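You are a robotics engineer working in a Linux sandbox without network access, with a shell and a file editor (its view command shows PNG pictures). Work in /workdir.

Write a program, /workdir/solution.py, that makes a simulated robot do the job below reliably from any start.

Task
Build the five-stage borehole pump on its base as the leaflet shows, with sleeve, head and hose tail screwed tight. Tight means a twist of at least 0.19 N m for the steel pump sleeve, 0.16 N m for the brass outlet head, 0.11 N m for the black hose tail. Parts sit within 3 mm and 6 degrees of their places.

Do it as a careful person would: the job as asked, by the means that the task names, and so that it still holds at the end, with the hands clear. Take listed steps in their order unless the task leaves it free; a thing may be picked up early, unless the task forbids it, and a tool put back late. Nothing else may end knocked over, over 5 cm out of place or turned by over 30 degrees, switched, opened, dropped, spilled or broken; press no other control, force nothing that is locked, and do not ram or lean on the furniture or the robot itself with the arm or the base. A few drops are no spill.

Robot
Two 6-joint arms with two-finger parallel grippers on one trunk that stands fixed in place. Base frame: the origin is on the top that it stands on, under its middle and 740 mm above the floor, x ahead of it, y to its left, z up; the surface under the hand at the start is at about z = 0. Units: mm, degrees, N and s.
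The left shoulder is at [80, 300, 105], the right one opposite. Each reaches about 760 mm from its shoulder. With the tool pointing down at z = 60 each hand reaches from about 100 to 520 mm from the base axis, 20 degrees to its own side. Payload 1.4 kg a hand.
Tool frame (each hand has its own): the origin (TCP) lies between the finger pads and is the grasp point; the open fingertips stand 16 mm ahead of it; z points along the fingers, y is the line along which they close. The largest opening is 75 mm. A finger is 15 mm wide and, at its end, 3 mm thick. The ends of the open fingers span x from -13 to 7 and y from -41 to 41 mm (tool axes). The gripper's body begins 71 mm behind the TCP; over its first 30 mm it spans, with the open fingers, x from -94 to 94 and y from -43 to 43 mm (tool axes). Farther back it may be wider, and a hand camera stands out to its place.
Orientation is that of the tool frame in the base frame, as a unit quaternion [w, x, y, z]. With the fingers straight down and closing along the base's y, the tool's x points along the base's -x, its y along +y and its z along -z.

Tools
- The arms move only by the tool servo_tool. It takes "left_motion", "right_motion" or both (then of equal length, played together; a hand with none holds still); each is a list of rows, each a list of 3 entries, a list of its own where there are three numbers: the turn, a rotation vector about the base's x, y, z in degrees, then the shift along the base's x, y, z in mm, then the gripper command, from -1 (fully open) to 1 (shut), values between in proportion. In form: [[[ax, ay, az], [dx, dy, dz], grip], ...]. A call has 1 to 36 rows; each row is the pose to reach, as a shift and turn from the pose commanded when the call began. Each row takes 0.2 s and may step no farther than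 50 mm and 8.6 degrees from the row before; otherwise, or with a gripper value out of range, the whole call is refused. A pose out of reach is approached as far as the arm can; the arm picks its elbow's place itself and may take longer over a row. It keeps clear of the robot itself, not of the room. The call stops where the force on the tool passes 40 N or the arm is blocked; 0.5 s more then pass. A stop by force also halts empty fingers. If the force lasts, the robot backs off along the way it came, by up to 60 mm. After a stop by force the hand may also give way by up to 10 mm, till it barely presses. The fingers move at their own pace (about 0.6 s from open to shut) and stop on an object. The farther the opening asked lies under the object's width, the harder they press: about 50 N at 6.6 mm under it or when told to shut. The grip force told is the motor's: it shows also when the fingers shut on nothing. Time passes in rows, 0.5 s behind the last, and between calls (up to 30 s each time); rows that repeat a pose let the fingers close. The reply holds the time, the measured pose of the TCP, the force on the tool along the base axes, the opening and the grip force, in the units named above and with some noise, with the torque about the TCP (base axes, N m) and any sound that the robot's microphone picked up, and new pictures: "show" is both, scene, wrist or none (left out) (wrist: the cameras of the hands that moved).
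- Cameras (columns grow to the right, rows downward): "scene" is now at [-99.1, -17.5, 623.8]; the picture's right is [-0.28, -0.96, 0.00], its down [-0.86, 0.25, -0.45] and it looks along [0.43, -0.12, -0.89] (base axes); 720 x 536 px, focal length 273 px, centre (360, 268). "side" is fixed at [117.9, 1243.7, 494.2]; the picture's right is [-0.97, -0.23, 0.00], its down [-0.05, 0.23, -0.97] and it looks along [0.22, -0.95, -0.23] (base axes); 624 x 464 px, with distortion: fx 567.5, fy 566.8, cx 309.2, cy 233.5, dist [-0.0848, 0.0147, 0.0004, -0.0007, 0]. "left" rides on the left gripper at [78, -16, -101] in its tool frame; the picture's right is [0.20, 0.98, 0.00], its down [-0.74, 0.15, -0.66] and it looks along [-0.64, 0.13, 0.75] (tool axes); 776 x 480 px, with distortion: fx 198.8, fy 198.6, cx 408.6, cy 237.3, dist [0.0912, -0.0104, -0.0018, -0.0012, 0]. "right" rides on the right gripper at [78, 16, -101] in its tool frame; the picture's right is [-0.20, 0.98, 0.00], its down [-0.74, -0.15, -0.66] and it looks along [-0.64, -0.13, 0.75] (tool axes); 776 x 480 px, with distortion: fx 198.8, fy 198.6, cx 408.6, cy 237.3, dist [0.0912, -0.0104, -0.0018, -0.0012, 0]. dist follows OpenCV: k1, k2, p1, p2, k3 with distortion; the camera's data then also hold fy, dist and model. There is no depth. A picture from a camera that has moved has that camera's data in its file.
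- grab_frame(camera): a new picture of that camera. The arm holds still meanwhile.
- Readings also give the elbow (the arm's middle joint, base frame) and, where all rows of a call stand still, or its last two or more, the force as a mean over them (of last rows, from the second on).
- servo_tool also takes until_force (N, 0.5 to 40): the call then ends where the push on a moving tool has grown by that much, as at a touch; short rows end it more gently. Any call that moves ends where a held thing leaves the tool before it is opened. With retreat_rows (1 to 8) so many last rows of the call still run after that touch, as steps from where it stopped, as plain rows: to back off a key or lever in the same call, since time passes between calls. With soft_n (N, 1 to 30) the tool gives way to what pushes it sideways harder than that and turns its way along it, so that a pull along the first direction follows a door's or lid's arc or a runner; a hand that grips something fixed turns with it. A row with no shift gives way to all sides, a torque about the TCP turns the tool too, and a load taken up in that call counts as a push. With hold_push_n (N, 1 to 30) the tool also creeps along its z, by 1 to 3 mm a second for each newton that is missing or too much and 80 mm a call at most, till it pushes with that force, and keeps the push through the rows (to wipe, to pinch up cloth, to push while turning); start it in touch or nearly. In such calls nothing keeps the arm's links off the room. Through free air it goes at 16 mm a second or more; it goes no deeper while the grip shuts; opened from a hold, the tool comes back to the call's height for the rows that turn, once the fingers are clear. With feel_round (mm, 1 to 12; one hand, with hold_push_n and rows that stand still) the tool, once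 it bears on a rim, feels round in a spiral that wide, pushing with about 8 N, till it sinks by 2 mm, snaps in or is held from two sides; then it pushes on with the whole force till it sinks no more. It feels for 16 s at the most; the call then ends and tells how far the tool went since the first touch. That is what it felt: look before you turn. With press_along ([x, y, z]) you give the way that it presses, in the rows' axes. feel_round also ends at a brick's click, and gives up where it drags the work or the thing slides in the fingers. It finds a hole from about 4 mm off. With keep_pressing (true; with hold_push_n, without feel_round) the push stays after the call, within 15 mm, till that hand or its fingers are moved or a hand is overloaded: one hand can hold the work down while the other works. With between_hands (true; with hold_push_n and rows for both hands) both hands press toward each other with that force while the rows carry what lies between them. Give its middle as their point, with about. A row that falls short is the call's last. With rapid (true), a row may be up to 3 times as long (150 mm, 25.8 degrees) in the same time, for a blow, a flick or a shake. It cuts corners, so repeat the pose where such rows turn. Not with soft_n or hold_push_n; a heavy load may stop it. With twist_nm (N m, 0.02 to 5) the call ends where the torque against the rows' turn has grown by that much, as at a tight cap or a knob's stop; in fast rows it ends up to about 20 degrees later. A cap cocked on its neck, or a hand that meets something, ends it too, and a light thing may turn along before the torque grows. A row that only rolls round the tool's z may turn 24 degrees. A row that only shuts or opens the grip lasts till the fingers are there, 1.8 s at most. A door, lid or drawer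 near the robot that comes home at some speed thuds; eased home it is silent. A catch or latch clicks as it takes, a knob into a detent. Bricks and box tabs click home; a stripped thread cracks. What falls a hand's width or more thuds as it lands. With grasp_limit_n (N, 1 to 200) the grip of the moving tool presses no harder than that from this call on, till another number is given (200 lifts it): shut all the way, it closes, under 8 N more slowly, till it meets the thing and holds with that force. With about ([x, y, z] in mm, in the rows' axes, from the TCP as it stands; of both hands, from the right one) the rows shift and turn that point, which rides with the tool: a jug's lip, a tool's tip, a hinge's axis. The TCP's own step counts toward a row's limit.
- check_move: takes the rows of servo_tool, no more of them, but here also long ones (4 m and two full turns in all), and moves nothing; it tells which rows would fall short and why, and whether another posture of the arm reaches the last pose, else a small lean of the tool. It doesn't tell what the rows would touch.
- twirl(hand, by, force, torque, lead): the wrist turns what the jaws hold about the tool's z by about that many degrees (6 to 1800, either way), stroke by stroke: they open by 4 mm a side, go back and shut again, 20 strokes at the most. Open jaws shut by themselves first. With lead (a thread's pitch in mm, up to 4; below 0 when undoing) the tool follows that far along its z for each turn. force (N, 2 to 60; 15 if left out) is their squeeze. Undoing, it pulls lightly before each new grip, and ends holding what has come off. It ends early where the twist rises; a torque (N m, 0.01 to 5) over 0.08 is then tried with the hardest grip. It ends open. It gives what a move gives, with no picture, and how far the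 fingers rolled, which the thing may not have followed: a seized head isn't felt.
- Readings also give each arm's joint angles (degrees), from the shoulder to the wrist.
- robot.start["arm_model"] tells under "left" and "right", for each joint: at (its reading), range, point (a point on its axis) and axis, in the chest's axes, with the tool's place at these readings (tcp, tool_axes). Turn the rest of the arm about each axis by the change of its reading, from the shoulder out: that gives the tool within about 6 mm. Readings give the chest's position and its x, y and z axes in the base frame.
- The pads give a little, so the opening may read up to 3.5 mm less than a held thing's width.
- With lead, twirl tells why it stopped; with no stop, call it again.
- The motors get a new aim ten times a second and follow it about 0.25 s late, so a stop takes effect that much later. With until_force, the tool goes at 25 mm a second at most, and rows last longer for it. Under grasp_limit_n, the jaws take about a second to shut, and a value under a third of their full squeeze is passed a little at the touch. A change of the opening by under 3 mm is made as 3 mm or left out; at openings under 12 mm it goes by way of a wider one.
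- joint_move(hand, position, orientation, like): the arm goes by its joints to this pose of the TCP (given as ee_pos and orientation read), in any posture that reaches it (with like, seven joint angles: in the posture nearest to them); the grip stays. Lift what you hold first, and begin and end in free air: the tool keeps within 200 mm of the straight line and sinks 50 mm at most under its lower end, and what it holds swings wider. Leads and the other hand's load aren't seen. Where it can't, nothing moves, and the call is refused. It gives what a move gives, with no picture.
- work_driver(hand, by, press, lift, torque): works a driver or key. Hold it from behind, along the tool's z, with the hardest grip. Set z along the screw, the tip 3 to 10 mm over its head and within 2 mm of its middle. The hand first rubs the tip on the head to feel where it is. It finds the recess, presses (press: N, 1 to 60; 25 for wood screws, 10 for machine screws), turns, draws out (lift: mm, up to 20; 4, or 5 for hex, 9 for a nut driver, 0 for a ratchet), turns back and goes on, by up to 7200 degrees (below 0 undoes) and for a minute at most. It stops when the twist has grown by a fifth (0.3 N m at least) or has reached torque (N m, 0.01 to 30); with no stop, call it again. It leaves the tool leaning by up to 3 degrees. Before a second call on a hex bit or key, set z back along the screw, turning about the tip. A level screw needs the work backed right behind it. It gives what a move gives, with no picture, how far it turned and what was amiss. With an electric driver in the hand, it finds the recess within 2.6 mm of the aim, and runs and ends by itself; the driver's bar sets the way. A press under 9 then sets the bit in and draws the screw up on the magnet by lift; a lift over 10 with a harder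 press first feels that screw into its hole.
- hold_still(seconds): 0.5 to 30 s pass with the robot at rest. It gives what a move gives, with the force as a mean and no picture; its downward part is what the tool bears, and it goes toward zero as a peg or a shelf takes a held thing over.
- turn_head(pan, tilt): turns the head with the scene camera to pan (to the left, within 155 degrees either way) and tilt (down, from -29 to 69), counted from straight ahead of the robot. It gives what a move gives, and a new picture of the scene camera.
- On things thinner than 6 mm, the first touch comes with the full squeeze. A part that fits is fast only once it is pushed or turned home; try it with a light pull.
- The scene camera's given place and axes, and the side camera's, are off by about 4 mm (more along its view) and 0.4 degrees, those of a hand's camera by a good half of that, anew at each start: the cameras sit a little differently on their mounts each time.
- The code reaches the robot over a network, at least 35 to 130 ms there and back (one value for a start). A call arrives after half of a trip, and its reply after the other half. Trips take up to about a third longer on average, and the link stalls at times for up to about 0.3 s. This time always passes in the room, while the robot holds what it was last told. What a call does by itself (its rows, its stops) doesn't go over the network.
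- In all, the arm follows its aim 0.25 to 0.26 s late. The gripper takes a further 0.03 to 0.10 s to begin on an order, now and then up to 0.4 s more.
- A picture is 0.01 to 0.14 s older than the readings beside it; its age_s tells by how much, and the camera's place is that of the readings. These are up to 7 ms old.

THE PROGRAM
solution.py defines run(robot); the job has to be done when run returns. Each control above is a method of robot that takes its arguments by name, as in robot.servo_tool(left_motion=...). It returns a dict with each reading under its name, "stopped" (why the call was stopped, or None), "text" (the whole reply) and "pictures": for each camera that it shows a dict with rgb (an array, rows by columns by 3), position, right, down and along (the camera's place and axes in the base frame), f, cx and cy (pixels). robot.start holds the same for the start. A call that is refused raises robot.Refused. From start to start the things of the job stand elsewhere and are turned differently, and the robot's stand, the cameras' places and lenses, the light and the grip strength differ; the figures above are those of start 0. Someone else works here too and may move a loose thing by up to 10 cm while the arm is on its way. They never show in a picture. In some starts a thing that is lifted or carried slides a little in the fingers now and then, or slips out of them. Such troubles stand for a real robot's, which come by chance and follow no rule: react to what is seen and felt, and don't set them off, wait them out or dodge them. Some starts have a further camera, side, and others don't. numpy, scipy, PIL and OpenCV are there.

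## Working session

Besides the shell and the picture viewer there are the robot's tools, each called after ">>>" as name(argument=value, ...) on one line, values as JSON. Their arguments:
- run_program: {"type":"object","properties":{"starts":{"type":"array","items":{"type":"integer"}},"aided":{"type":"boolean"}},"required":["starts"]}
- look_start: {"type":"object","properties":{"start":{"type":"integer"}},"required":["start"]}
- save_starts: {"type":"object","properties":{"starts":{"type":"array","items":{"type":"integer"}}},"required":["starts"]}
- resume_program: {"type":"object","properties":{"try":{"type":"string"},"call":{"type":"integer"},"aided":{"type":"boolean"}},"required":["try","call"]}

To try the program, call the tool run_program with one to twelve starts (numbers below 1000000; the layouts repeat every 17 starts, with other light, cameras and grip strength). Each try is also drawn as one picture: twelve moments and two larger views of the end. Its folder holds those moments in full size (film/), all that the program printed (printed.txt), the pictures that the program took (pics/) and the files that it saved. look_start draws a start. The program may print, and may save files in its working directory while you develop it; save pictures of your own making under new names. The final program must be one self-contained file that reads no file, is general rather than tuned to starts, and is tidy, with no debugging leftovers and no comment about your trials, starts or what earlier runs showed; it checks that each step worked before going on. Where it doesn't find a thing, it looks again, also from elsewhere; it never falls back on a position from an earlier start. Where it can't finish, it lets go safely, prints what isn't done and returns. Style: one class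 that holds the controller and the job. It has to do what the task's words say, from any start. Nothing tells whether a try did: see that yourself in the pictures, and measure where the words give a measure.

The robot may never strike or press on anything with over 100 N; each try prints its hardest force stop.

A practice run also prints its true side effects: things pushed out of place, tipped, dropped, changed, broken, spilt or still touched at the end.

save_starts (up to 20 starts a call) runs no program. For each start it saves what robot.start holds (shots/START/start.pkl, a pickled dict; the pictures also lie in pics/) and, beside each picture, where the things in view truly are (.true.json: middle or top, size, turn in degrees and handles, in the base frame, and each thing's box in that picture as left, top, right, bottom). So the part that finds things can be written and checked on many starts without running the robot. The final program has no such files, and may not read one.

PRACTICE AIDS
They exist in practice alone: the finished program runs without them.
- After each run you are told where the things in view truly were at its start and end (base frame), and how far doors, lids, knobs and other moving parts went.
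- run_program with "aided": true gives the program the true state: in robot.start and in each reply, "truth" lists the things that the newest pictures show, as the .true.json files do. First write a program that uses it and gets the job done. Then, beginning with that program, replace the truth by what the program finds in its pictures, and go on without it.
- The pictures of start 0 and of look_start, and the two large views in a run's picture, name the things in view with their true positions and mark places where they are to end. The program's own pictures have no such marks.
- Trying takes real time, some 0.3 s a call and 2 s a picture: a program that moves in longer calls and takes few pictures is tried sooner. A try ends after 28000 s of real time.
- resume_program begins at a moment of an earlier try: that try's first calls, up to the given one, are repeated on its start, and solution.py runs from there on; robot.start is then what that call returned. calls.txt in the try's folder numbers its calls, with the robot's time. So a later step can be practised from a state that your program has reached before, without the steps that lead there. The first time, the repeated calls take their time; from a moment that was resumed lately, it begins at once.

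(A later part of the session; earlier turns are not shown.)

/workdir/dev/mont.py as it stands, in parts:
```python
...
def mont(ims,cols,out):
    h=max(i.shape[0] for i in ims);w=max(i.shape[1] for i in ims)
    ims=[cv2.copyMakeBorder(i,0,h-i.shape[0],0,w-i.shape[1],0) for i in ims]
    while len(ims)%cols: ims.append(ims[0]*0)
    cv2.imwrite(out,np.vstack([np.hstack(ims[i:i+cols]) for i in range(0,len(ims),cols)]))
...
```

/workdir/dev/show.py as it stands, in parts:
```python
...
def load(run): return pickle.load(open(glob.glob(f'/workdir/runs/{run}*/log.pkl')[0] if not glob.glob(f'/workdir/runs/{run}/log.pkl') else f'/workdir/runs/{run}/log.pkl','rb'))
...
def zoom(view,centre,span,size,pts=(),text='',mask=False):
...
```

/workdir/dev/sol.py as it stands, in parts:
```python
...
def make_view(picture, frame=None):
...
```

>>> run_program(starts=[444,445,446,447,448,449,451,452,453,454,457,458])

```text
start 444: the program ran to its end; ended at 2034 s after 880 calls; force stops 0; side effects: none; picture: runs/044_start444/film.png
truly, at the start (base frame, mm): strainer ring middle [576.0, 360.0, 15.0], turned 161.0 degrees; orange stage impeller middle [291.0, 51.0, 9.0], turned 86.0 degrees; grey diffuser middle [133.0, -34.0, 10.0], turned 129.0 degrees; orange stage impeller middle [239.0, 161.0, 9.0], turned -136.0 degrees; grey diffuser middle [220.0, 22.0, 10.0], turned 4.0 degrees; orange stage impeller middle [447.0, 434.0, 9.0], turned -129.0 degrees; grey diffuser middle [269.0, -322.0, 10.0], turned -27.0 degrees; orange stage impeller middle [165.0, 228.0, 9.0], turned -177.0 degrees; grey diffuser middle [401.0, -176.0, 10.0], turned -44.0 degrees; orange stage impeller middle [355.0, 341.0, 9.0], turned 2.0 degrees; grey diffuser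 middle [467.0, -441.0, 10.0], turned -140.0 degrees; white bearing spider middle [438.0, 235.0, 6.0], turned -152.0 degrees; red check valve middle [345.0, -99.0, 13.0], turned 158.0 degrees; steel pump sleeve middle [456.0, 92.0, 30.0], turned 29.0 degrees; brass outlet head middle [498.0, -126.0, 19.0], turned -112.0 degrees; black hose tail middle [492.0, -233.0, 23.0], turned -129.0 degrees
truly, at the end (base frame, mm): strainer ring middle [371.0, -20.0, 47.0], turned 112.0 degrees; orange stage impeller middle [370.0, -20.0, 100.0], turned 90.0 degrees; orange stage impeller middle [370.0, -20.0, 138.0], turned -150.0 degrees; grey diffuser middle [370.0, -19.0, 100.0], turned 18.0 degrees; orange stage impeller middle [370.0, -20.0, 119.0], turned 150.0 degrees; orange stage impeller middle [370.0, -20.0, 157.0], turned 86.0 degrees; grey diffuser middle [370.0, -20.0, 81.0], turned -20.0 degrees; orange stage impeller middle [370.0, -20.0, 81.0], turned -35.0 degrees; grey diffuser middle [369.0, -19.0, 119.0], turned -76.0 degrees; white bearing spider middle [370.0, -20.0, 173.0], turned 174.0 degrees; red check valve middle [369.0, -21.0, 221.0], turned 113.0 degrees; steel pump sleeve middle [370.0, -20.0, 126.0], turned 142.0 degrees; brass outlet head middle [370.0, -20.0, 201.0], turned -85.0 degrees; black hose tail middle [370.0, -20.0, 232.0], turned -97.0 degrees; clear starter cover middle [410.0, 630.0, 40.0], turned -90.0 degrees
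The pump is built.

start 445: the program ran to its end; ended at 1860 s after 862 calls; force stops 0; side effects: none; picture: runs/044_start445/film.png
truly, at the start (base frame, mm): strainer ring middle [345.0, 435.0, 15.0], turned -51.0 degrees; orange stage impeller middle [180.0, 3.0, 9.0], turned 101.0 degrees; grey diffuser middle [480.0, -197.0, 10.0], turned 80.0 degrees; orange stage impeller middle [274.0, 155.0, 9.0], turned -3.0 degrees; grey diffuser middle [384.0, -242.0, 10.0], turned -163.0 degrees; orange stage impeller middle [515.0, 158.0, 9.0], turned 142.0 degrees; grey diffuser middle [223.0, -110.0, 10.0], turned -56.0 degrees; orange stage impeller middle [523.0, 239.0, 9.0], turned -172.0 degrees; grey diffuser middle [482.0, -464.0, 10.0], turned 4.0 degrees; orange stage impeller middle [490.0, 65.0, 9.0], turned 157.0 degrees; grey diffuser middle [510.0, -314.0, 10.0], turned -106.0 degrees; white bearing spider middle [620.0, 324.0, 6.0], turned 96.0 degrees; red check valve middle [347.0, -316.0, 13.0], turned -41.0 degrees; steel pump sleeve middle [323.0, 277.0, 30.0], turned -140.0 degrees; brass outlet head middle [479.0, -89.0, 19.0], turned 168.0 degrees; black hose tail middle [259.0, -405.0, 23.0], turned -79.0 degrees
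truly, at the end (base frame, mm): strainer ring middle [370.0, -20.0, 47.0], turned -128.0 degrees; orange stage impeller middle [370.0, -20.0, 100.0], turned 89.0 degrees; grey diffuser middle [370.0, -19.0, 119.0], turned 113.0 degrees; orange stage impeller middle [370.0, -20.0, 119.0], turned -30.0 degrees; grey diffuser middle [370.0, -20.0, 81.0], turned -130.0 degrees; orange stage impeller middle [370.0, -20.0, 138.0], turned 150.0 degrees; grey diffuser middle [370.0, -19.0, 100.0], turned -84.0 degrees; orange stage impeller middle [370.0, -20.0, 157.0], turned 150.0 degrees; grey diffuser middle [370.0, -19.0, 138.0], turned 69.0 degrees; grey diffuser middle [370.0, -19.0, 157.0], turned -54.0 degrees; white bearing spider middle [370.0, -20.0, 173.0], turned 51.0 degrees; red check valve middle [370.0, -21.0, 221.0], turned 2.0 degrees; steel pump sleeve middle [370.0, -20.0, 126.0], turned 129.0 degrees; brass outlet head middle [370.0, -20.0, 201.0], turned -179.0 degrees; black hose tail middle [370.0, -20.0, 232.0], turned 13.0 degrees
The pump is built.

start 446: the program ran to its end; ended at 1968 s after 896 calls; force stops 0; side effects: none; picture: runs/044_start446/film.png
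truly, at the start (base frame, mm): strainer ring middle [409.0, 316.0, 15.0], turned -162.0 degrees; orange stage impeller middle [578.0, 189.0, 9.0], turned -116.0 degrees; grey diffuser middle [217.0, -202.0, 10.0], turned 84.0 degrees; orange stage impeller middle [180.0, 165.0, 9.0], turned 54.0 degrees; grey diffuser middle [273.0, -349.0, 10.0], turned 25.0 degrees; orange stage impeller middle [296.0, 116.0, 9.0], turned 118.0 degrees; grey diffuser middle [414.0, -220.0, 10.0], turned 155.0 degrees; orange stage impeller middle [374.0, 198.0, 9.0], turned -33.0 degrees; grey diffuser middle [473.0, -93.0, 10.0], turned 120.0 degrees; orange stage impeller middle [407.0, 126.0, 9.0], turned 164.0 degrees; grey diffuser middle [408.0, -475.0, 10.0], turned 143.0 degrees; white bearing spider middle [285.0, -21.0, 6.0], turned -96.0 degrees; steel pump sleeve middle [398.0, 28.0, 64.0], turned -76.0 degrees; brass outlet head middle [444.0, -318.0, 19.0], turned 27.0 degrees; black hose tail middle [497.0, -464.0, 23.0], turned -48.0 degrees; clear starter cover middle [410.0, 530.0, 40.0], turned -90.0 degrees
truly, at the end (base frame, mm): strainer ring middle [370.0, -121.0, 47.0], turned 135.0 degrees; orange stage impeller middle [370.0, -120.0, 138.0], turned -150.0 degrees; grey diffuser middle [370.0, -119.0, 157.0], turned 98.0 degrees; orange stage impeller middle [370.0, -120.0, 100.0], turned 30.0 degrees; grey diffuser middle [370.0, -119.0, 119.0], turned 84.0 degrees; orange stage impeller middle [370.0, -120.0, 81.0], turned 90.0 degrees; grey diffuser middle [369.0, -121.0, 81.0], turned 103.0 degrees; orange stage impeller middle [370.0, -120.0, 119.0], turned -90.0 degrees; grey diffuser middle [370.0, -119.0, 100.0], turned 156.0 degrees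; orange stage impeller middle [370.0, -120.0, 157.0], turned 148.0 degrees; grey diffuser middle [370.0, -119.0, 138.0], turned -159.0 degrees; white bearing spider middle [370.0, -120.0, 173.0], turned -99.0 degrees; steel pump sleeve middle [370.0, -120.0, 126.0], turned -83.0 degrees; brass outlet head middle [370.0, -120.0, 201.0], turned 53.0 degrees; black hose tail middle [370.0, -120.0, 232.0], turned 3.0 degrees; clear starter cover middle [410.0, 530.0, 40.0], turned -90.0 degrees
The pump is built.

start 447: the program ran to its end; ended at 2034 s after 883 calls; force stops 0; side effects: none; picture: runs/044_start447/film.png
truly, at the start (base frame, mm): strainer ring middle [392.0, 376.0, 15.0], turned 9.0 degrees; orange stage impeller middle [211.0, 98.0, 9.0], turned -139.0 degrees; grey diffuser middle [253.0, -229.0, 10.0], turned -60.0 degrees; orange stage impeller middle [65.0, 126.0, 9.0], turned -40.0 degrees; grey diffuser middle [393.0, -108.0, 10.0], turned -83.0 degrees; orange stage impeller middle [249.0, -130.0, 9.0], turned -7.0 degrees; grey diffuser middle [279.0, -1.0, 10.0], turned -52.0 degrees; orange stage impeller middle [277.0, 180.0, 9.0], turned -39.0 degrees; grey diffuser middle [358.0, -235.0, 10.0], turned -156.0 degrees; orange stage impeller middle [360.0, 187.0, 9.0], turned -165.0 degrees; grey diffuser middle [464.0, -439.0, 10.0], turned 8.0 degrees; white bearing spider middle [379.0, 73.0, 6.0], turned 6.0 degrees; red check valve middle [483.0, -145.0, 13.0], turned -86.0 degrees; steel pump sleeve middle [463.0, 19.0, 30.0], turned 90.0 degrees; brass outlet head middle [453.0, 161.0, 19.0], turned 164.0 degrees; black hose tail middle [168.0, -153.0, 23.0], turned -12.0 degrees
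truly, at the end (base frame, mm): strainer ring middle [370.0, -20.0, 47.0], turned -58.0 degrees; grey diffuser middle [370.0, -21.0, 138.0], turned -69.0 degrees; orange stage impeller middle [370.0, -20.0, 157.0], turned -147.0 degrees; grey diffuser middle [370.0, -20.0, 81.0], turned -132.0 degrees; orange stage impeller middle [370.0, -20.0, 119.0], turned 26.0 degrees; grey diffuser middle [370.0, -21.0, 157.0], turned -89.0 degrees; orange stage impeller middle [370.0, -20.0, 138.0], turned -25.0 degrees; grey diffuser middle [370.0, -21.0, 119.0], turned -146.0 degrees; orange stage impeller middle [370.0, -20.0, 81.0], turned 150.0 degrees; grey diffuser middle [370.0, -20.0, 100.0], turned 69.0 degrees; white bearing spider middle [370.0, -20.0, 173.0], turned 29.0 degrees; steel pump sleeve middle [370.0, -20.0, 126.0], turned 98.0 degrees; brass outlet head middle [370.0, -20.0, 201.0], turned 138.0 degrees; black hose tail middle [370.0, -20.0, 232.0], turned 22.0 degrees; clear starter cover middle [410.0, 630.0, 40.0], turned -90.0 degrees
The pump is built.

start 448: the program ran to its end; ended at 2505 s after 1111 calls; force stops 0; side effects: none; picture: runs/044_start448/film.png
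truly, at the start (base frame, mm): strainer ring middle [505.0, 234.0, 15.0], turned 92.0 degrees; orange stage impeller middle [425.0, 181.0, 9.0], turned 169.0 degrees; grey diffuser middle [142.0, -190.0, 10.0], turned 176.0 degrees; orange stage impeller middle [392.0, 275.0, 9.0], turned 174.0 degrees; grey diffuser middle [372.0, -285.0, 10.0], turned -152.0 degrees; orange stage impeller middle [519.0, -144.0, 9.0], turned 62.0 degrees; grey diffuser middle [247.0, -90.0, 10.0], turned -58.0 degrees; orange stage impeller middle [500.0, 8.0, 9.0], turned -127.0 degrees; grey diffuser middle [332.0, -486.0, 10.0], turned 158.0 degrees; orange stage impeller middle [322.0, 332.0, 9.0], turned 52.0 degrees; grey diffuser middle [207.0, -272.0, 10.0], turned 5.0 degrees; white bearing spider middle [128.0, -40.0, 6.0], turned 113.0 degrees; red check valve middle [325.0, -375.0, 13.0], turned -155.0 degrees; steel pump sleeve middle [163.0, 170.0, 30.0], turned -122.0 degrees; brass outlet head middle [345.0, -176.0, 19.0], turned -147.0 degrees; black hose tail middle [457.0, -229.0, 23.0], turned 8.0 degrees
truly, at the end (base frame, mm): strainer ring middle [370.0, -71.0, 47.0], turned 53.0 degrees; orange stage impeller middle [370.0, -70.0, 157.0], turned 149.0 degrees; orange stage impeller middle [370.0, -70.0, 138.0], turned 147.0 degrees; grey diffuser middle [369.0, -70.0, 100.0], turned -136.0 degrees; orange stage impeller middle [370.0, -70.0, 100.0], turned 89.0 degrees; grey diffuser middle [370.0, -69.0, 119.0], turned -73.0 degrees; grey diffuser middle [369.0, -70.0, 81.0], turned -126.0 degrees; orange stage impeller middle [370.0, -70.0, 119.0], turned 27.0 degrees; grey diffuser middle [370.0, -69.0, 138.0], turned 35.0 degrees; white bearing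 spider middle [370.0, -70.0, 173.0], turned 7.0 degrees; red check valve middle [370.0, -70.0, 221.0], turned -99.0 degrees; steel pump sleeve middle [370.0, -70.0, 126.0], turned -103.0 degrees; brass outlet head middle [370.0, -70.0, 201.0], turned -162.0 degrees; black hose tail middle [370.0, -70.0, 232.0], turned 34.0 degrees; clear starter cover middle [410.0, 580.0, 40.0], turned -90.0 degrees
The pump is built.

start 449: the program ran to its end; ended at 1872 s after 857 calls; force stops 0; side effects: none; picture: runs/044_start449/film.png
truly, at the start (base frame, mm): strainer ring middle [365.0, 261.0, 15.0], turned -34.0 degrees; orange stage impeller middle [332.0, 140.0, 9.0], turned 7.0 degrees; grey diffuser middle [194.0, -76.0, 10.0], turned 73.0 degrees; orange stage impeller middle [164.0, 181.0, 9.0], turned 42.0 degrees; grey diffuser middle [205.0, 63.0, 10.0], turned 47.0 degrees; orange stage impeller middle [365.0, 60.0, 9.0], turned -170.0 degrees; grey diffuser middle [333.0, -249.0, 10.0], turned 26.0 degrees; orange stage impeller middle [459.0, 177.0, 9.0], turned -86.0 degrees; grey diffuser middle [207.0, -229.0, 10.0], turned -165.0 degrees; orange stage impeller middle [370.0, 361.0, 9.0], turned -35.0 degrees; grey diffuser middle [426.0, -157.0, 10.0], turned -147.0 degrees; white bearing spider middle [196.0, 269.0, 6.0], turned 21.0 degrees; red check valve middle [422.0, -310.0, 13.0], turned -142.0 degrees; steel pump sleeve middle [465.0, 19.0, 30.0], turned -69.0 degrees; brass outlet head middle [673.0, -295.0, 19.0], turned -102.0 degrees; black hose tail middle [387.0, -464.0, 23.0], turned 124.0 degrees
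truly, at the end (base frame, mm): strainer ring middle [370.0, -20.0, 47.0], turned -66.0 degrees; orange stage impeller middle [370.0, -20.0, 81.0], turned 30.0 degrees; grey diffuser middle [370.0, -21.0, 100.0], turned 98.0 degrees; orange stage impeller middle [370.0, -20.0, 138.0], turned 30.0 degrees; grey diffuser middle [369.0, -20.0, 119.0], turned 19.0 degrees; orange stage impeller middle [370.0, -20.0, 157.0], turned -153.0 degrees; grey diffuser middle [370.0, -21.0, 138.0], turned 38.0 degrees; orange stage impeller middle [370.0, -20.0, 119.0], turned -88.0 degrees; grey diffuser middle [370.0, -21.0, 157.0], turned -130.0 degrees; orange stage impeller middle [370.0, -20.0, 100.0], turned -90.0 degrees; grey diffuser middle [370.0, -20.0, 81.0], turned -123.0 degrees; white bearing spider middle [370.0, -20.0, 173.0], turned -57.0 degrees; steel pump sleeve middle [370.0, -20.0, 126.0], turned -143.0 degrees; brass outlet head middle [370.0, -20.0, 201.0], turned -60.0 degrees; black hose tail middle [370.0, -20.0, 232.0], turned -164.0 degrees
The pump is built.

start 451: the program ran to its end; ended at 2006 s after 875 calls; force stops 0; side effects: none; picture: runs/044_start451/film.png
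truly, at the start (base frame, mm): strainer ring middle [618.0, 269.0, 15.0], turned -60.0 degrees; orange stage impeller middle [477.0, -48.0, 9.0], turned -66.0 degrees; grey diffuser middle [262.0, -165.0, 10.0], turned 61.0 degrees; orange stage impeller middle [274.0, 169.0, 9.0], turned 164.0 degrees; grey diffuser middle [557.0, -349.0, 10.0], turned 153.0 degrees; orange stage impeller middle [495.0, 91.0, 9.0], turned -87.0 degrees; grey diffuser middle [455.0, -160.0, 10.0], turned -43.0 degrees; orange stage impeller middle [310.0, 361.0, 9.0], turned 9.0 degrees; grey diffuser middle [301.0, -307.0, 10.0], turned -82.0 degrees; orange stage impeller middle [325.0, 275.0, 9.0], turned -96.0 degrees; grey diffuser middle [505.0, -441.0, 10.0], turned 35.0 degrees; white bearing spider middle [452.0, 226.0, 6.0], turned 90.0 degrees; red check valve middle [371.0, -261.0, 13.0], turned 129.0 degrees; steel pump sleeve middle [185.0, -8.0, 30.0], turned -44.0 degrees; brass outlet head middle [188.0, -254.0, 19.0], turned -101.0 degrees; black hose tail middle [478.0, -330.0, 23.0], turned 11.0 degrees
truly, at the end (base frame, mm): strainer ring middle [370.0, -20.0, 47.0], turned -74.0 degrees; grey diffuser middle [369.0, -20.0, 157.0], turned 102.0 degrees; orange stage impeller middle [370.0, -20.0, 119.0], turned 150.0 degrees; grey diffuser middle [369.0, -19.0, 119.0], turned -154.0 degrees; grey diffuser middle [370.0, -20.0, 81.0], turned -21.0 degrees; orange stage impeller middle [370.0, -20.0, 138.0], turned -30.0 degrees; grey diffuser middle [369.0, -20.0, 138.0], turned -59.0 degrees; orange stage impeller middle [370.0, -20.0, 157.0], turned -150.0 degrees; grey diffuser middle [369.0, -19.0, 100.0], turned 98.0 degrees; white bearing spider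 middle [370.0, -20.0, 173.0], turned 54.0 degrees; red check valve middle [370.0, -21.0, 221.0], turned 162.0 degrees; steel pump sleeve middle [370.0, -20.0, 126.0], turned 133.0 degrees; brass outlet head middle [370.0, -20.0, 201.0], turned -48.0 degrees; black hose tail middle [370.0, -20.0, 232.0], turned 53.0 degrees
The pump is built.

start 452: the program ran to its end; ended at 2654 s after 1176 calls; force stops 0; side effects: none; picture: runs/044_start452/film.png
truly, at the start (base frame, mm): strainer ring middle [432.0, 223.0, 15.0], turned 180.0 degrees; orange stage impeller middle [194.0, -96.0, 9.0], turned -2.0 degrees; grey diffuser middle [375.0, -97.0, 10.0], turned 55.0 degrees; orange stage impeller middle [345.0, 168.0, 9.0], turned 151.0 degrees; grey diffuser middle [502.0, -70.0, 10.0], turned -82.0 degrees; orange stage impeller middle [291.0, 71.0, 9.0], turned -180.0 degrees; grey diffuser middle [468.0, 46.0, 10.0], turned 12.0 degrees; orange stage impeller middle [186.0, 212.0, 9.0], turned -156.0 degrees; grey diffuser middle [475.0, 130.0, 10.0], turned -27.0 degrees; orange stage impeller middle [269.0, 282.0, 9.0], turned -29.0 degrees; grey diffuser middle [308.0, -234.0, 10.0], turned 123.0 degrees; white bearing spider middle [408.0, 489.0, 6.0], turned -94.0 degrees; red check valve middle [626.0, -147.0, 13.0], turned -6.0 degrees; steel pump sleeve middle [582.0, 451.0, 30.0], turned -86.0 degrees; brass outlet head middle [556.0, -321.0, 19.0], turned -81.0 degrees; black hose tail middle [438.0, -273.0, 23.0], turned 122.0 degrees
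truly, at the end (base frame, mm): strainer ring middle [370.0, 80.0, 47.0], turned 160.0 degrees; orange stage impeller middle [370.0, 80.0, 100.0], turned 27.0 degrees; orange stage impeller middle [370.0, 80.0, 138.0], turned -152.0 degrees; grey diffuser middle [370.0, 81.0, 81.0], turned -88.0 degrees; orange stage impeller middle [370.0, 80.0, 157.0], turned 149.0 degrees; grey diffuser middle [370.0, 80.0, 119.0], turned -35.0 degrees; orange stage impeller middle [370.0, 80.0, 119.0], turned -154.0 degrees; grey diffuser middle [370.0, 80.0, 100.0], turned -13.0 degrees; orange stage impeller middle [370.0, 80.0, 81.0], turned -90.0 degrees; grey diffuser middle [369.0, 79.0, 138.0], turned 141.0 degrees; white bearing spider middle [370.0, 80.0, 173.0], turned -170.0 degrees; red check valve middle [370.0, 79.0, 221.0], turned -4.0 degrees; steel pump sleeve middle [370.0, 80.0, 126.0], turned -127.0 degrees; brass outlet head middle [370.0, 80.0, 201.0], turned -58.0 degrees; black hose tail middle [370.0, 80.0, 232.0], turned 172.0 degrees
The pump is built.

start 453: the program ran to its end; ended at 1972 s after 882 calls; force stops 0; side effects: none; picture: runs/044_start453/film.png
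truly, at the start (base frame, mm): strainer ring middle [488.0, 121.0, 15.0], turned -11.0 degrees; orange stage impeller middle [156.0, 13.0, 9.0], turned -5.0 degrees; grey diffuser middle [363.0, -165.0, 10.0], turned -115.0 degrees; orange stage impeller middle [270.0, 297.0, 9.0], turned -92.0 degrees; grey diffuser middle [196.0, -305.0, 10.0], turned -163.0 degrees; orange stage impeller middle [590.0, 291.0, 9.0], turned 19.0 degrees; grey diffuser middle [521.0, -350.0, 10.0], turned 84.0 degrees; orange stage impeller middle [392.0, 164.0, 9.0], turned 18.0 degrees; grey diffuser middle [249.0, -76.0, 10.0], turned 179.0 degrees; orange stage impeller middle [220.0, 149.0, 9.0], turned 12.0 degrees; grey diffuser middle [467.0, -435.0, 10.0], turned -157.0 degrees; white bearing spider middle [291.0, 64.0, 6.0], turned 34.0 degrees; red check valve middle [145.0, -129.0, 13.0], turned 0.0 degrees; steel pump sleeve middle [438.0, 312.0, 30.0], turned 124.0 degrees; brass outlet head middle [333.0, -285.0, 19.0], turned 140.0 degrees; black hose tail middle [500.0, -144.0, 23.0], turned -62.0 degrees
truly, at the end (base frame, mm): strainer ring middle [370.0, -20.0, 47.0], turned -128.0 degrees; orange stage impeller middle [370.0, -20.0, 100.0], turned 30.0 degrees; grey diffuser middle [371.0, -20.0, 81.0], turned -94.0 degrees; orange stage impeller middle [370.0, -20.0, 119.0], turned -152.0 degrees; grey diffuser middle [369.0, -20.0, 157.0], turned -79.0 degrees; orange stage impeller middle [370.0, -20.0, 157.0], turned -31.0 degrees; grey diffuser middle [370.0, -20.0, 138.0], turned 116.0 degrees; orange stage impeller middle [370.0, -20.0, 81.0], turned 30.0 degrees; grey diffuser middle [371.0, -20.0, 100.0], turned 161.0 degrees; orange stage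 impeller middle [370.0, -20.0, 138.0], turned -32.0 degrees; grey diffuser middle [370.0, -20.0, 119.0], turned -94.0 degrees; white bearing spider middle [370.0, -20.0, 173.0], turned 29.0 degrees; red check valve middle [369.0, -19.0, 221.0], turned 35.0 degrees; steel pump sleeve middle [370.0, -20.0, 126.0], turned 138.0 degrees; brass outlet head middle [370.0, -20.0, 201.0], turned -178.0 degrees; black hose tail middle [370.0, -20.0, 232.0], turned -40.0 degrees
The pump is built.

start 454: the program ran to its end; ended at 2817 s after 1164 calls; force stops 0; side effects: none; picture: runs/044_start454/film.png
truly, at the start (base frame, mm): strainer ring middle [474.0, 415.0, 15.0], turned -58.0 degrees; orange stage impeller middle [317.0, 91.0, 9.0], turned -126.0 degrees; grey diffuser middle [239.0, 23.0, 10.0], turned 88.0 degrees; orange stage impeller middle [75.0, 148.0, 9.0], turned 161.0 degrees; grey diffuser middle [430.0, -120.0, 10.0], turned -35.0 degrees; orange stage impeller middle [223.0, 126.0, 9.0], turned -43.0 degrees; grey diffuser middle [334.0, -373.0, 10.0], turned 20.0 degrees; orange stage impeller middle [587.0, 333.0, 9.0], turned -87.0 degrees; grey diffuser middle [226.0, -170.0, 10.0], turned -175.0 degrees; orange stage impeller middle [310.0, 267.0, 9.0], turned -20.0 degrees; grey diffuser middle [251.0, -359.0, 10.0], turned 104.0 degrees; white bearing spider middle [400.0, 294.0, 6.0], turned 17.0 degrees; red check valve middle [559.0, -280.0, 13.0], turned -30.0 degrees; steel pump sleeve middle [198.0, 365.0, 30.0], turned 145.0 degrees; brass outlet head middle [284.0, -69.0, 19.0], turned 103.0 degrees; black hose tail middle [283.0, -258.0, 23.0], turned 69.0 degrees
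truly, at the end (base frame, mm): strainer ring middle [370.0, -20.0, 47.0], turned -97.0 degrees; grey diffuser middle [370.0, -21.0, 119.0], turned 101.0 degrees; orange stage impeller middle [370.0, -20.0, 157.0], turned 90.0 degrees; grey diffuser middle [370.0, -20.0, 81.0], turned -63.0 degrees; orange stage impeller middle [370.0, -20.0, 100.0], turned -90.0 degrees; grey diffuser middle [370.0, -20.0, 100.0], turned 81.0 degrees; orange stage impeller middle [370.0, -20.0, 119.0], turned -150.0 degrees; grey diffuser middle [370.0, -21.0, 138.0], turned -151.0 degrees; orange stage impeller middle [370.0, -20.0, 138.0], turned -92.0 degrees; grey diffuser middle [369.0, -21.0, 157.0], turned -179.0 degrees; white bearing spider middle [370.0, -20.0, 173.0], turned -62.0 degrees; red check valve middle [370.0, -20.0, 221.0], turned 12.0 degrees; steel pump sleeve middle [370.0, -20.0, 126.0], turned -9.0 degrees; brass outlet head middle [370.0, -20.0, 201.0], turned 108.0 degrees; black hose tail middle [370.0, -20.0, 232.0], turned 131.0 degrees; clear starter cover middle [410.0, 630.0, 40.0], turned -90.0 degrees
The pump is built.

start 457: the program ran to its end; ended at 2977 s after 1204 calls; force stops 0; side effects: none; picture: runs/044_start457/film.png
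truly, at the start (base frame, mm): strainer ring middle [427.0, 145.0, 15.0], turned -122.0 degrees; orange stage impeller middle [267.0, -319.0, 9.0], turned -136.0 degrees; grey diffuser middle [244.0, -159.0, 10.0], turned 33.0 degrees; orange stage impeller middle [132.0, 35.0, 9.0], turned 91.0 degrees; grey diffuser middle [142.0, -442.0, 10.0], turned 149.0 degrees; orange stage impeller middle [617.0, 96.0, 9.0], turned -175.0 degrees; grey diffuser middle [485.0, -396.0, 10.0], turned -70.0 degrees; orange stage impeller middle [458.0, -282.0, 9.0], turned -3.0 degrees; grey diffuser middle [536.0, -574.0, 10.0], turned 166.0 degrees; orange stage impeller middle [282.0, 196.0, 9.0], turned 58.0 degrees; grey diffuser middle [422.0, -583.0, 10.0], turned -37.0 degrees; white bearing spider middle [319.0, 19.0, 6.0], turned -170.0 degrees; red check valve middle [412.0, -380.0, 13.0], turned 158.0 degrees; steel pump sleeve middle [456.0, -98.0, 30.0], turned -133.0 degrees; brass outlet head middle [342.0, -488.0, 19.0], turned -75.0 degrees; black hose tail middle [341.0, -304.0, 23.0], turned -75.0 degrees
truly, at the end (base frame, mm): strainer ring middle [370.0, -220.0, 47.0], turned -158.0 degrees; orange stage impeller middle [370.0, -220.0, 119.0], turned -90.0 degrees; grey diffuser middle [370.0, -219.0, 100.0], turned -20.0 degrees; orange stage impeller middle [370.0, -220.0, 138.0], turned -31.0 degrees; orange stage impeller middle [370.0, -220.0, 157.0], turned 89.0 degrees; grey diffuser middle [370.0, -219.0, 81.0], turned -56.0 degrees; grey diffuser middle [370.0, -219.0, 138.0], turned -139.0 degrees; grey diffuser middle [370.0, -219.0, 119.0], turned -11.0 degrees; white bearing spider middle [370.0, -220.0, 173.0], turned 110.0 degrees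; red check valve middle [370.0, -220.0, 221.0], turned -178.0 degrees; steel pump sleeve middle [370.0, -220.0, 126.0], turned 130.0 degrees; brass outlet head middle [370.0, -220.0, 201.0], turned -23.0 degrees; black hose tail middle [370.0, -220.0, 232.0], turned -131.0 degrees; clear starter cover middle [410.0, 430.0, 40.0], turned -90.0 degrees
The pump is built.

start 458: the program ran to its end; ended at 2832 s after 1168 calls; force stops 0; side effects: none; picture: runs/044_start458/film.png
truly, at the start (base frame, mm): strainer ring middle [482.0, 264.0, 15.0], turned 19.0 degrees; orange stage impeller middle [320.0, 3.0, 9.0], turned 88.0 degrees; grey diffuser middle [172.0, -177.0, 10.0], turned -89.0 degrees; orange stage impeller middle [275.0, -96.0, 9.0], turned -171.0 degrees; grey diffuser middle [375.0, -338.0, 10.0], turned 176.0 degrees; orange stage impeller middle [297.0, -213.0, 9.0], turned 79.0 degrees; grey diffuser middle [180.0, -23.0, 10.0], turned 135.0 degrees; orange stage impeller middle [493.0, -39.0, 9.0], turned -72.0 degrees; grey diffuser middle [399.0, -28.0, 10.0], turned -41.0 degrees; orange stage impeller middle [336.0, 116.0, 9.0], turned -126.0 degrees; grey diffuser middle [213.0, -371.0, 10.0], turned -88.0 degrees; white bearing spider middle [108.0, 85.0, 6.0], turned -9.0 degrees; red check valve middle [445.0, -123.0, 13.0], turned -34.0 degrees; steel pump sleeve middle [481.0, 130.0, 30.0], turned 121.0 degrees; brass outlet head middle [308.0, -542.0, 19.0], turned -176.0 degrees; black hose tail middle [491.0, -273.0, 23.0], turned -111.0 degrees
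truly, at the end (base frame, mm): strainer ring middle [370.0, -119.0, 47.0], turned 22.0 degrees; orange stage impeller middle [370.0, -120.0, 119.0], turned 85.0 degrees; grey diffuser middle [369.0, -120.0, 138.0], turned -67.0 degrees; orange stage impeller middle [370.0, -120.0, 157.0], turned -152.0 degrees; grey diffuser middle [370.0, -119.0, 119.0], turned -148.0 degrees; orange stage impeller middle [370.0, -120.0, 100.0], turned 85.0 degrees; grey diffuser middle [370.0, -119.0, 100.0], turned 92.0 degrees; orange stage impeller middle [370.0, -120.0, 81.0], turned -30.0 degrees; grey diffuser middle [369.0, -120.0, 81.0], turned -6.0 degrees; orange stage impeller middle [370.0, -120.0, 138.0], turned -155.0 degrees; grey diffuser middle [369.0, -120.0, 157.0], turned -8.0 degrees; white bearing spider middle [370.0, -120.0, 173.0], turned 19.0 degrees; red check valve middle [370.0, -120.0, 221.0], turned 33.0 degrees; steel pump sleeve middle [370.0, -120.0, 126.0], turned -103.0 degrees; brass outlet head middle [370.0, -120.0, 201.0], turned -108.0 degrees; black hose tail middle [370.0, -120.0, 232.0], turned -90.0 degrees
The pump is built.
```

```bash
cd /workdir/runs; ls 044_start446 044_start446/film; ls 044_start446/pics | tail -44 | tr '\n' ' '; cat 044_start446/pics/$(ls 044_start446/pics | grep json | tail -1); tail -3 044_start446/calls.txt; for d in 044_start*; do echo $d $(cat $d/printed.txt) $(awk '{print $4}' $d/calls.txt | sort | uniq -c | tr '\n' ' ') $(ls $d/pics | grep -c scene.png); cmp $d/solution.py ../solution.py; done; cat ../dev/mont.py
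```

```text
044_start446:
calls.txt
film
film.png
pics
printed.txt
solution.py

044_start446/film:
00_0s.png
01_52s.png
02_124s.png
03_252s.png
04_396s.png
05_572s.png
06_774s.png
07_947s.png
08_1121s.png
09_1388s.png
10_1657s.png
11_1968s.png
790_right.json 790_right.png 791_left.json 791_left.png 793_right.json 793_right.png 794_left.json 794_left.png 799_right.json 799_right.png 800_left.json 800_left.png 803_scene.json 803_scene.png 805_right.json 805_right.png 807_right.json 807_right.png 813_right.json 813_right.png 816_right.json 816_right.png 818_right.json 818_right.png 819_left.json 819_left.png 822_right.json 822_right.png 823_left.json 823_left.png 825_right.json 825_right.png 826_left.json 826_left.png 828_right.json 828_right.png 829_left.json 829_left.png 832_right.json 832_right.png 833_left.json 833_left.png 837_right.json 837_right.png {"position": [326.9, -298.0, 250.2], "right": [-0.947, 0.2869, 0.1442], "down": [0.1536, 0.0102, 0.9881], "along": [0.282, 0.9579, -0.0537], "f": 198.8, "cx": 408.6, "cy": 237.3, "fy": 198.6, "dist": [0.0912, -0.0104, -0.0018, -0.0012, 0], "model": "radial", "age_s": 0.036}894 1961.8 s servo_tool
895 1963.3 s servo_tool
896 1967.7 s servo_tool
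044_start444 The pump is built. 216 grab_frame 663 servo_tool 1 turn_head 20
044_start445 The pump is built. 218 grab_frame 643 servo_tool 1 turn_head 20
044_start446 The pump is built. 209 grab_frame 686 servo_tool 1 turn_head 20
044_start447 The pump is built. 222 grab_frame 660 servo_tool 1 turn_head 22
044_start448 The pump is built. 242 grab_frame 868 servo_tool 1 turn_head 22
044_start449 The pump is built. 207 grab_frame 649 servo_tool 1 turn_head 21
044_start451 The pump is built. 210 grab_frame 664 servo_tool 1 turn_head 22
044_start452 The pump is built. 260 grab_frame 915 servo_tool 1 turn_head 23
044_start453 The pump is built. 212 grab_frame 669 servo_tool 1 turn_head 22
044_start454 The pump is built. 265 grab_frame 898 servo_tool 1 turn_head 26
044_start457 The pump is built. 265 grab_frame 938 servo_tool 1 turn_head 25
044_start458 The pump is built. 268 grab_frame 899 servo_tool 1 turn_head 23
import cv2,sys,numpy as np
def mont(ims,cols,out):
    h=max(i.shape[0] for i in ims);w=max(i.shape[1] for i in ims)
    ims=[cv2.copyMakeBorder(i,0,h-i.shape[0],0,w-i.shape[1],0) for i in ims]
    while len(ims)%cols: ims.append(ims[0]*0)
    cv2.imwrite(out,np.vstack([np.hstack(ims[i:i+cols]) for i in range(0,len(ims),cols)]))
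if __name__=='__main__':
    d=sys.argv[1];cols=int(sys.argv[2]);ims=[]
    for a in sys.argv[3:]:
        p=a.split(':');im=cv2.imread(f'{d}/pics/{p[0]}.png')
        if len(p)>1:
            x0,y0,x1,y1,f=map(float,p[1].split(','));im=cv2.resize(im[int(y0):int(y1),int(x0):int(x1)],None,fx=f,fy=f,interpolation=cv2.INTER_CUBIC)
        if 'left' in a or 'right' in a: im=np.ascontiguousarray(im[::-1,::-1])
        cv2.putText(im,p[0],(3,14),0,.5,(255,0,255),1);ims.append(im)
    mont(ims,cols,'/workdir/pics/a.png')
```

```bash
cd /workdir/dev; OMP_NUM_THREADS=1 python3 - <<'EOF'
import json,glob,os
from show import *
ims=[]
for no,y in ((446,-120),(447,-20),(449,-20)):
    d=f'/workdir/runs/044_start{no}/pics/';fs=sorted(glob.glob(d+'*.json'),key=lambda f:int(os.path.basename(f).split('_')[0]))
    k=max(i for i,f in enumerate(fs) if 'scene' in f)
    lefts=[f for f in fs[k:] if 'left' in f];rights=[f for f in fs[k:] if 'right' in f]
    watcher=lefts if len(lefts)<len(rights) else rights
    for f in [fs[k-2],fs[k-1],watcher[0],watcher[-1]]:
        p=json.load(open(f));p['rgb']=cv2.imread(f[:-4]+'png')[...,::-1]
        ims.append(zoom(make_view(p),np.array([370,y,225.]),170,280,(),f'{no} '+os.path.basename(f)[:-5]))
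mont(ims,4,'/workdir/pics/a.png')
ims=[]
for d in sorted(glob.glob('/workdir/runs/044_start*')):
    im=cv2.imread(sorted(glob.glob(d+'/film/11_*'))[0]);im=cv2.resize(im[60:420,40:680],None,fx=.75,fy=.75,interpolation=cv2.INTER_AREA);cv2.putText(im,d[-3:],(220,18),0,.6,(0,0,255),2);ims.append(im)
mont(ims,3,'/workdir/pics/b.png')
EOF
```

```text
(no output)
```

View /workdir/pics/a.png

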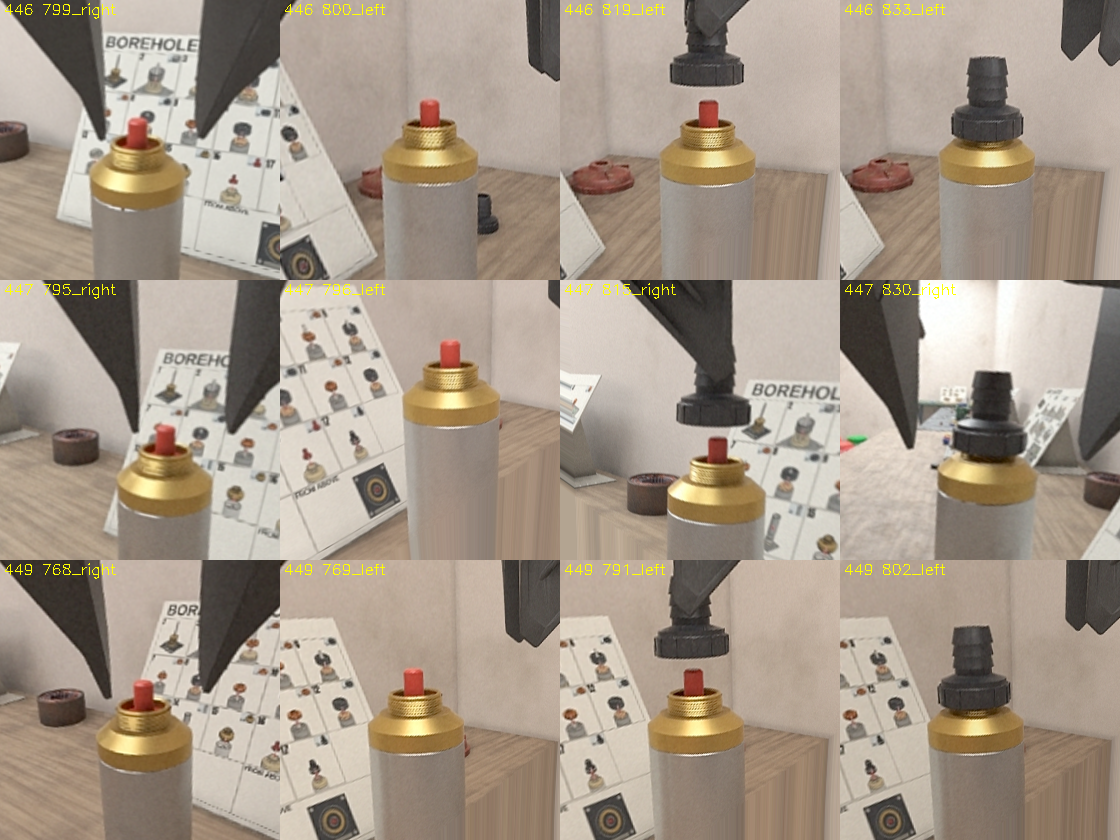

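View /workdir/pics/b.png

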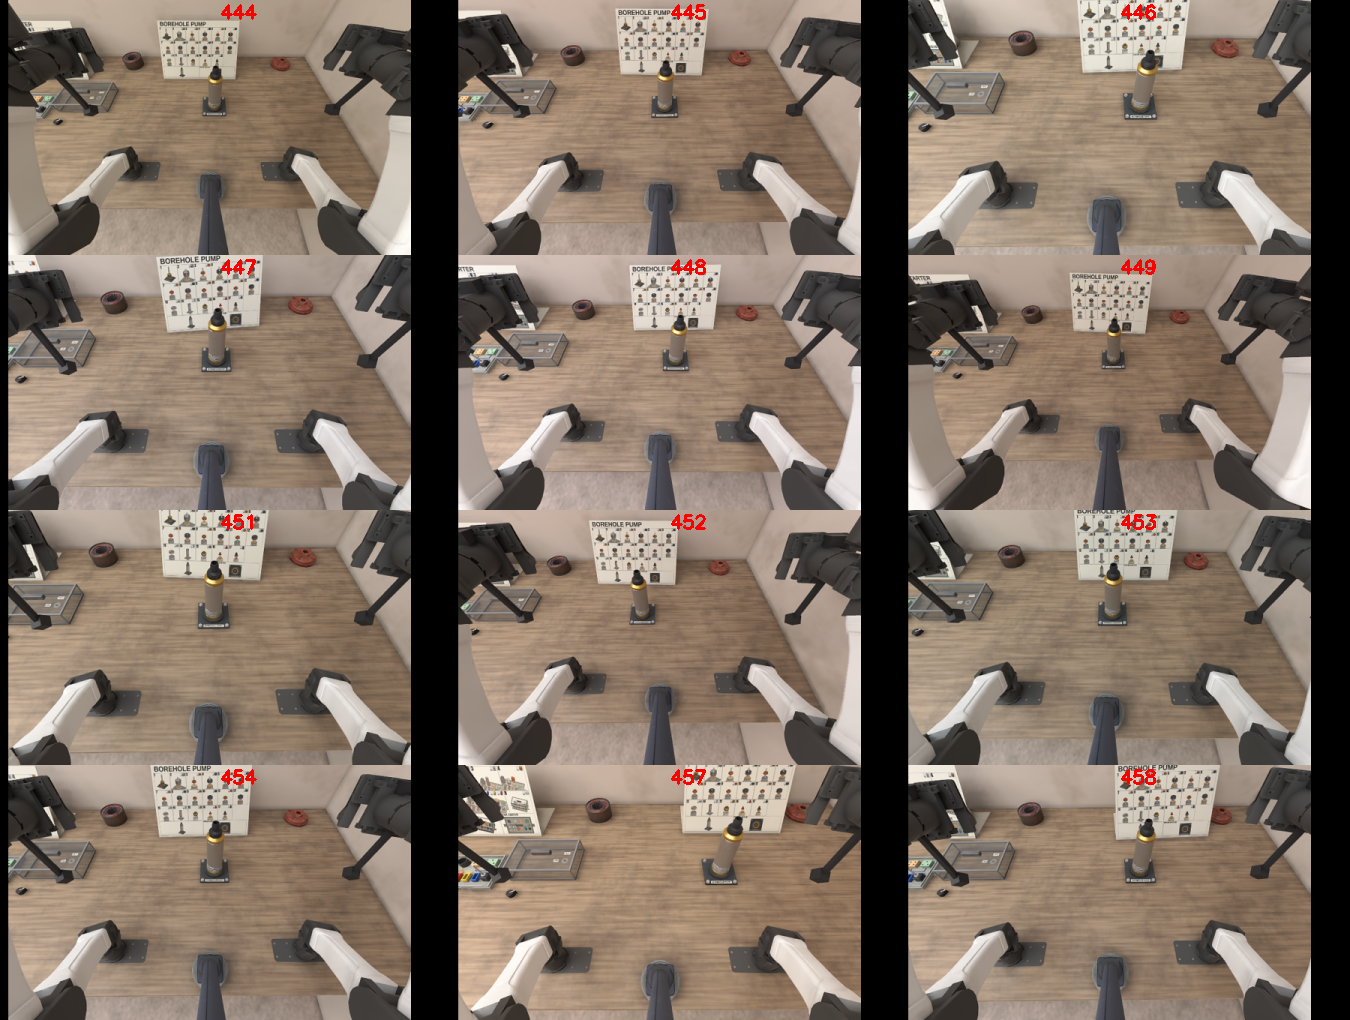

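```bash
cd /workdir/dev; OMP_NUM_THREADS=1 python3 - <<'EOF'
import glob,os,cv2
from mont import mont
ims=[]
for no in (448,452,454,457,458):
    fs=sorted(glob.glob(f'/workdir/runs/044_start{no}/pics/*scene.png'),key=lambda f:int(os.path.basename(f).split('_')[0]))
    for f in fs[-7:-2]:
        im=cv2.resize(cv2.imread(f)[110:350,190:600],None,fx=.72,fy=.72,interpolation=cv2.INTER_AREA);cv2.putText(im,f'{no} '+os.path.basename(f)[:-10],(3,14),0,.5,(0,0,255),1);ims.append(im)
mont(ims,5,'/workdir/pics/a.png')
EOF
cmp sol.py ../solution.py && echo same
```

```text
same
```

View /workdir/pics/a.png

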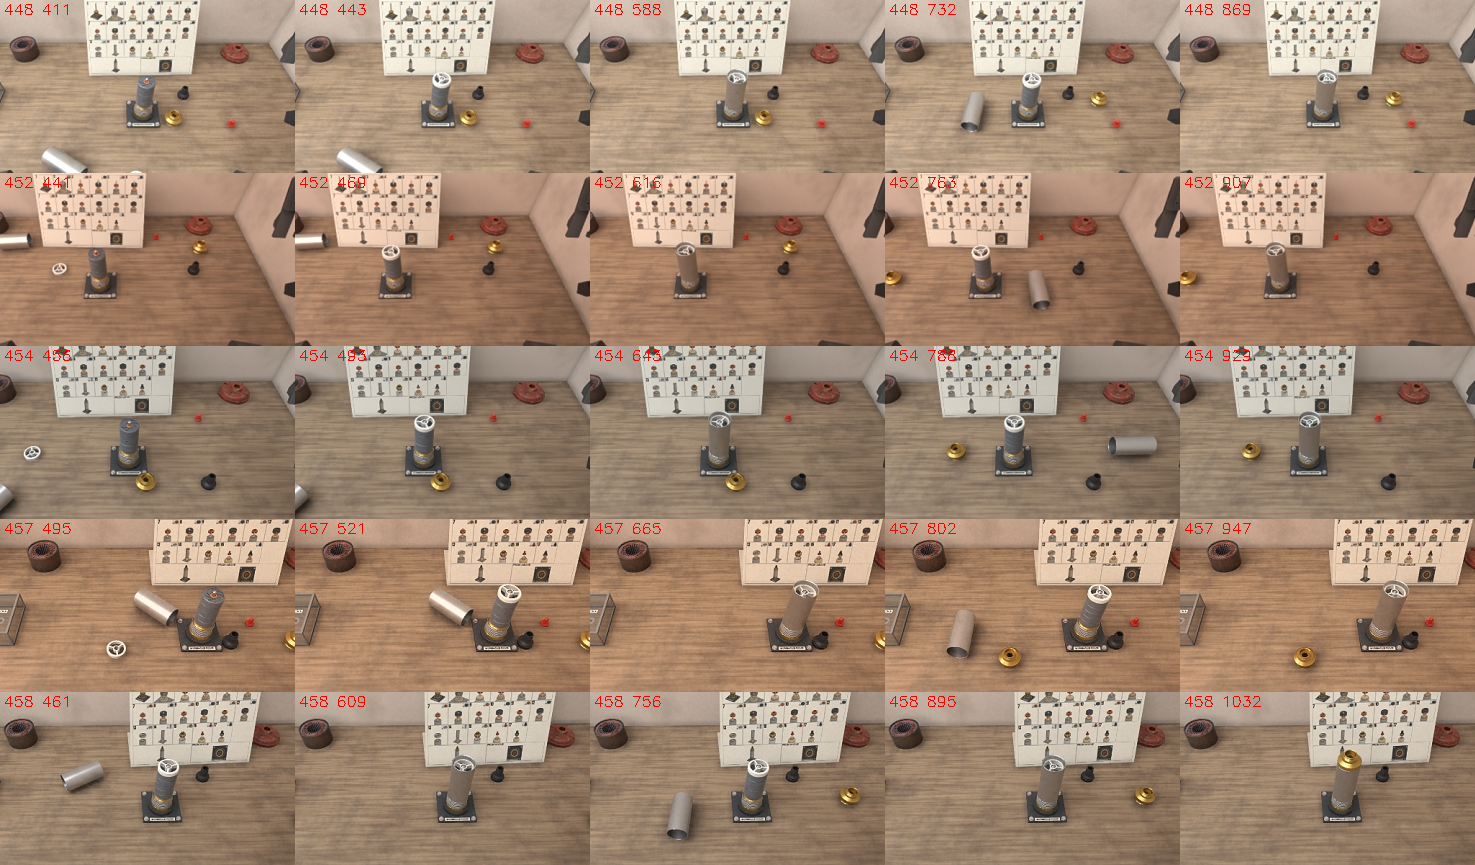

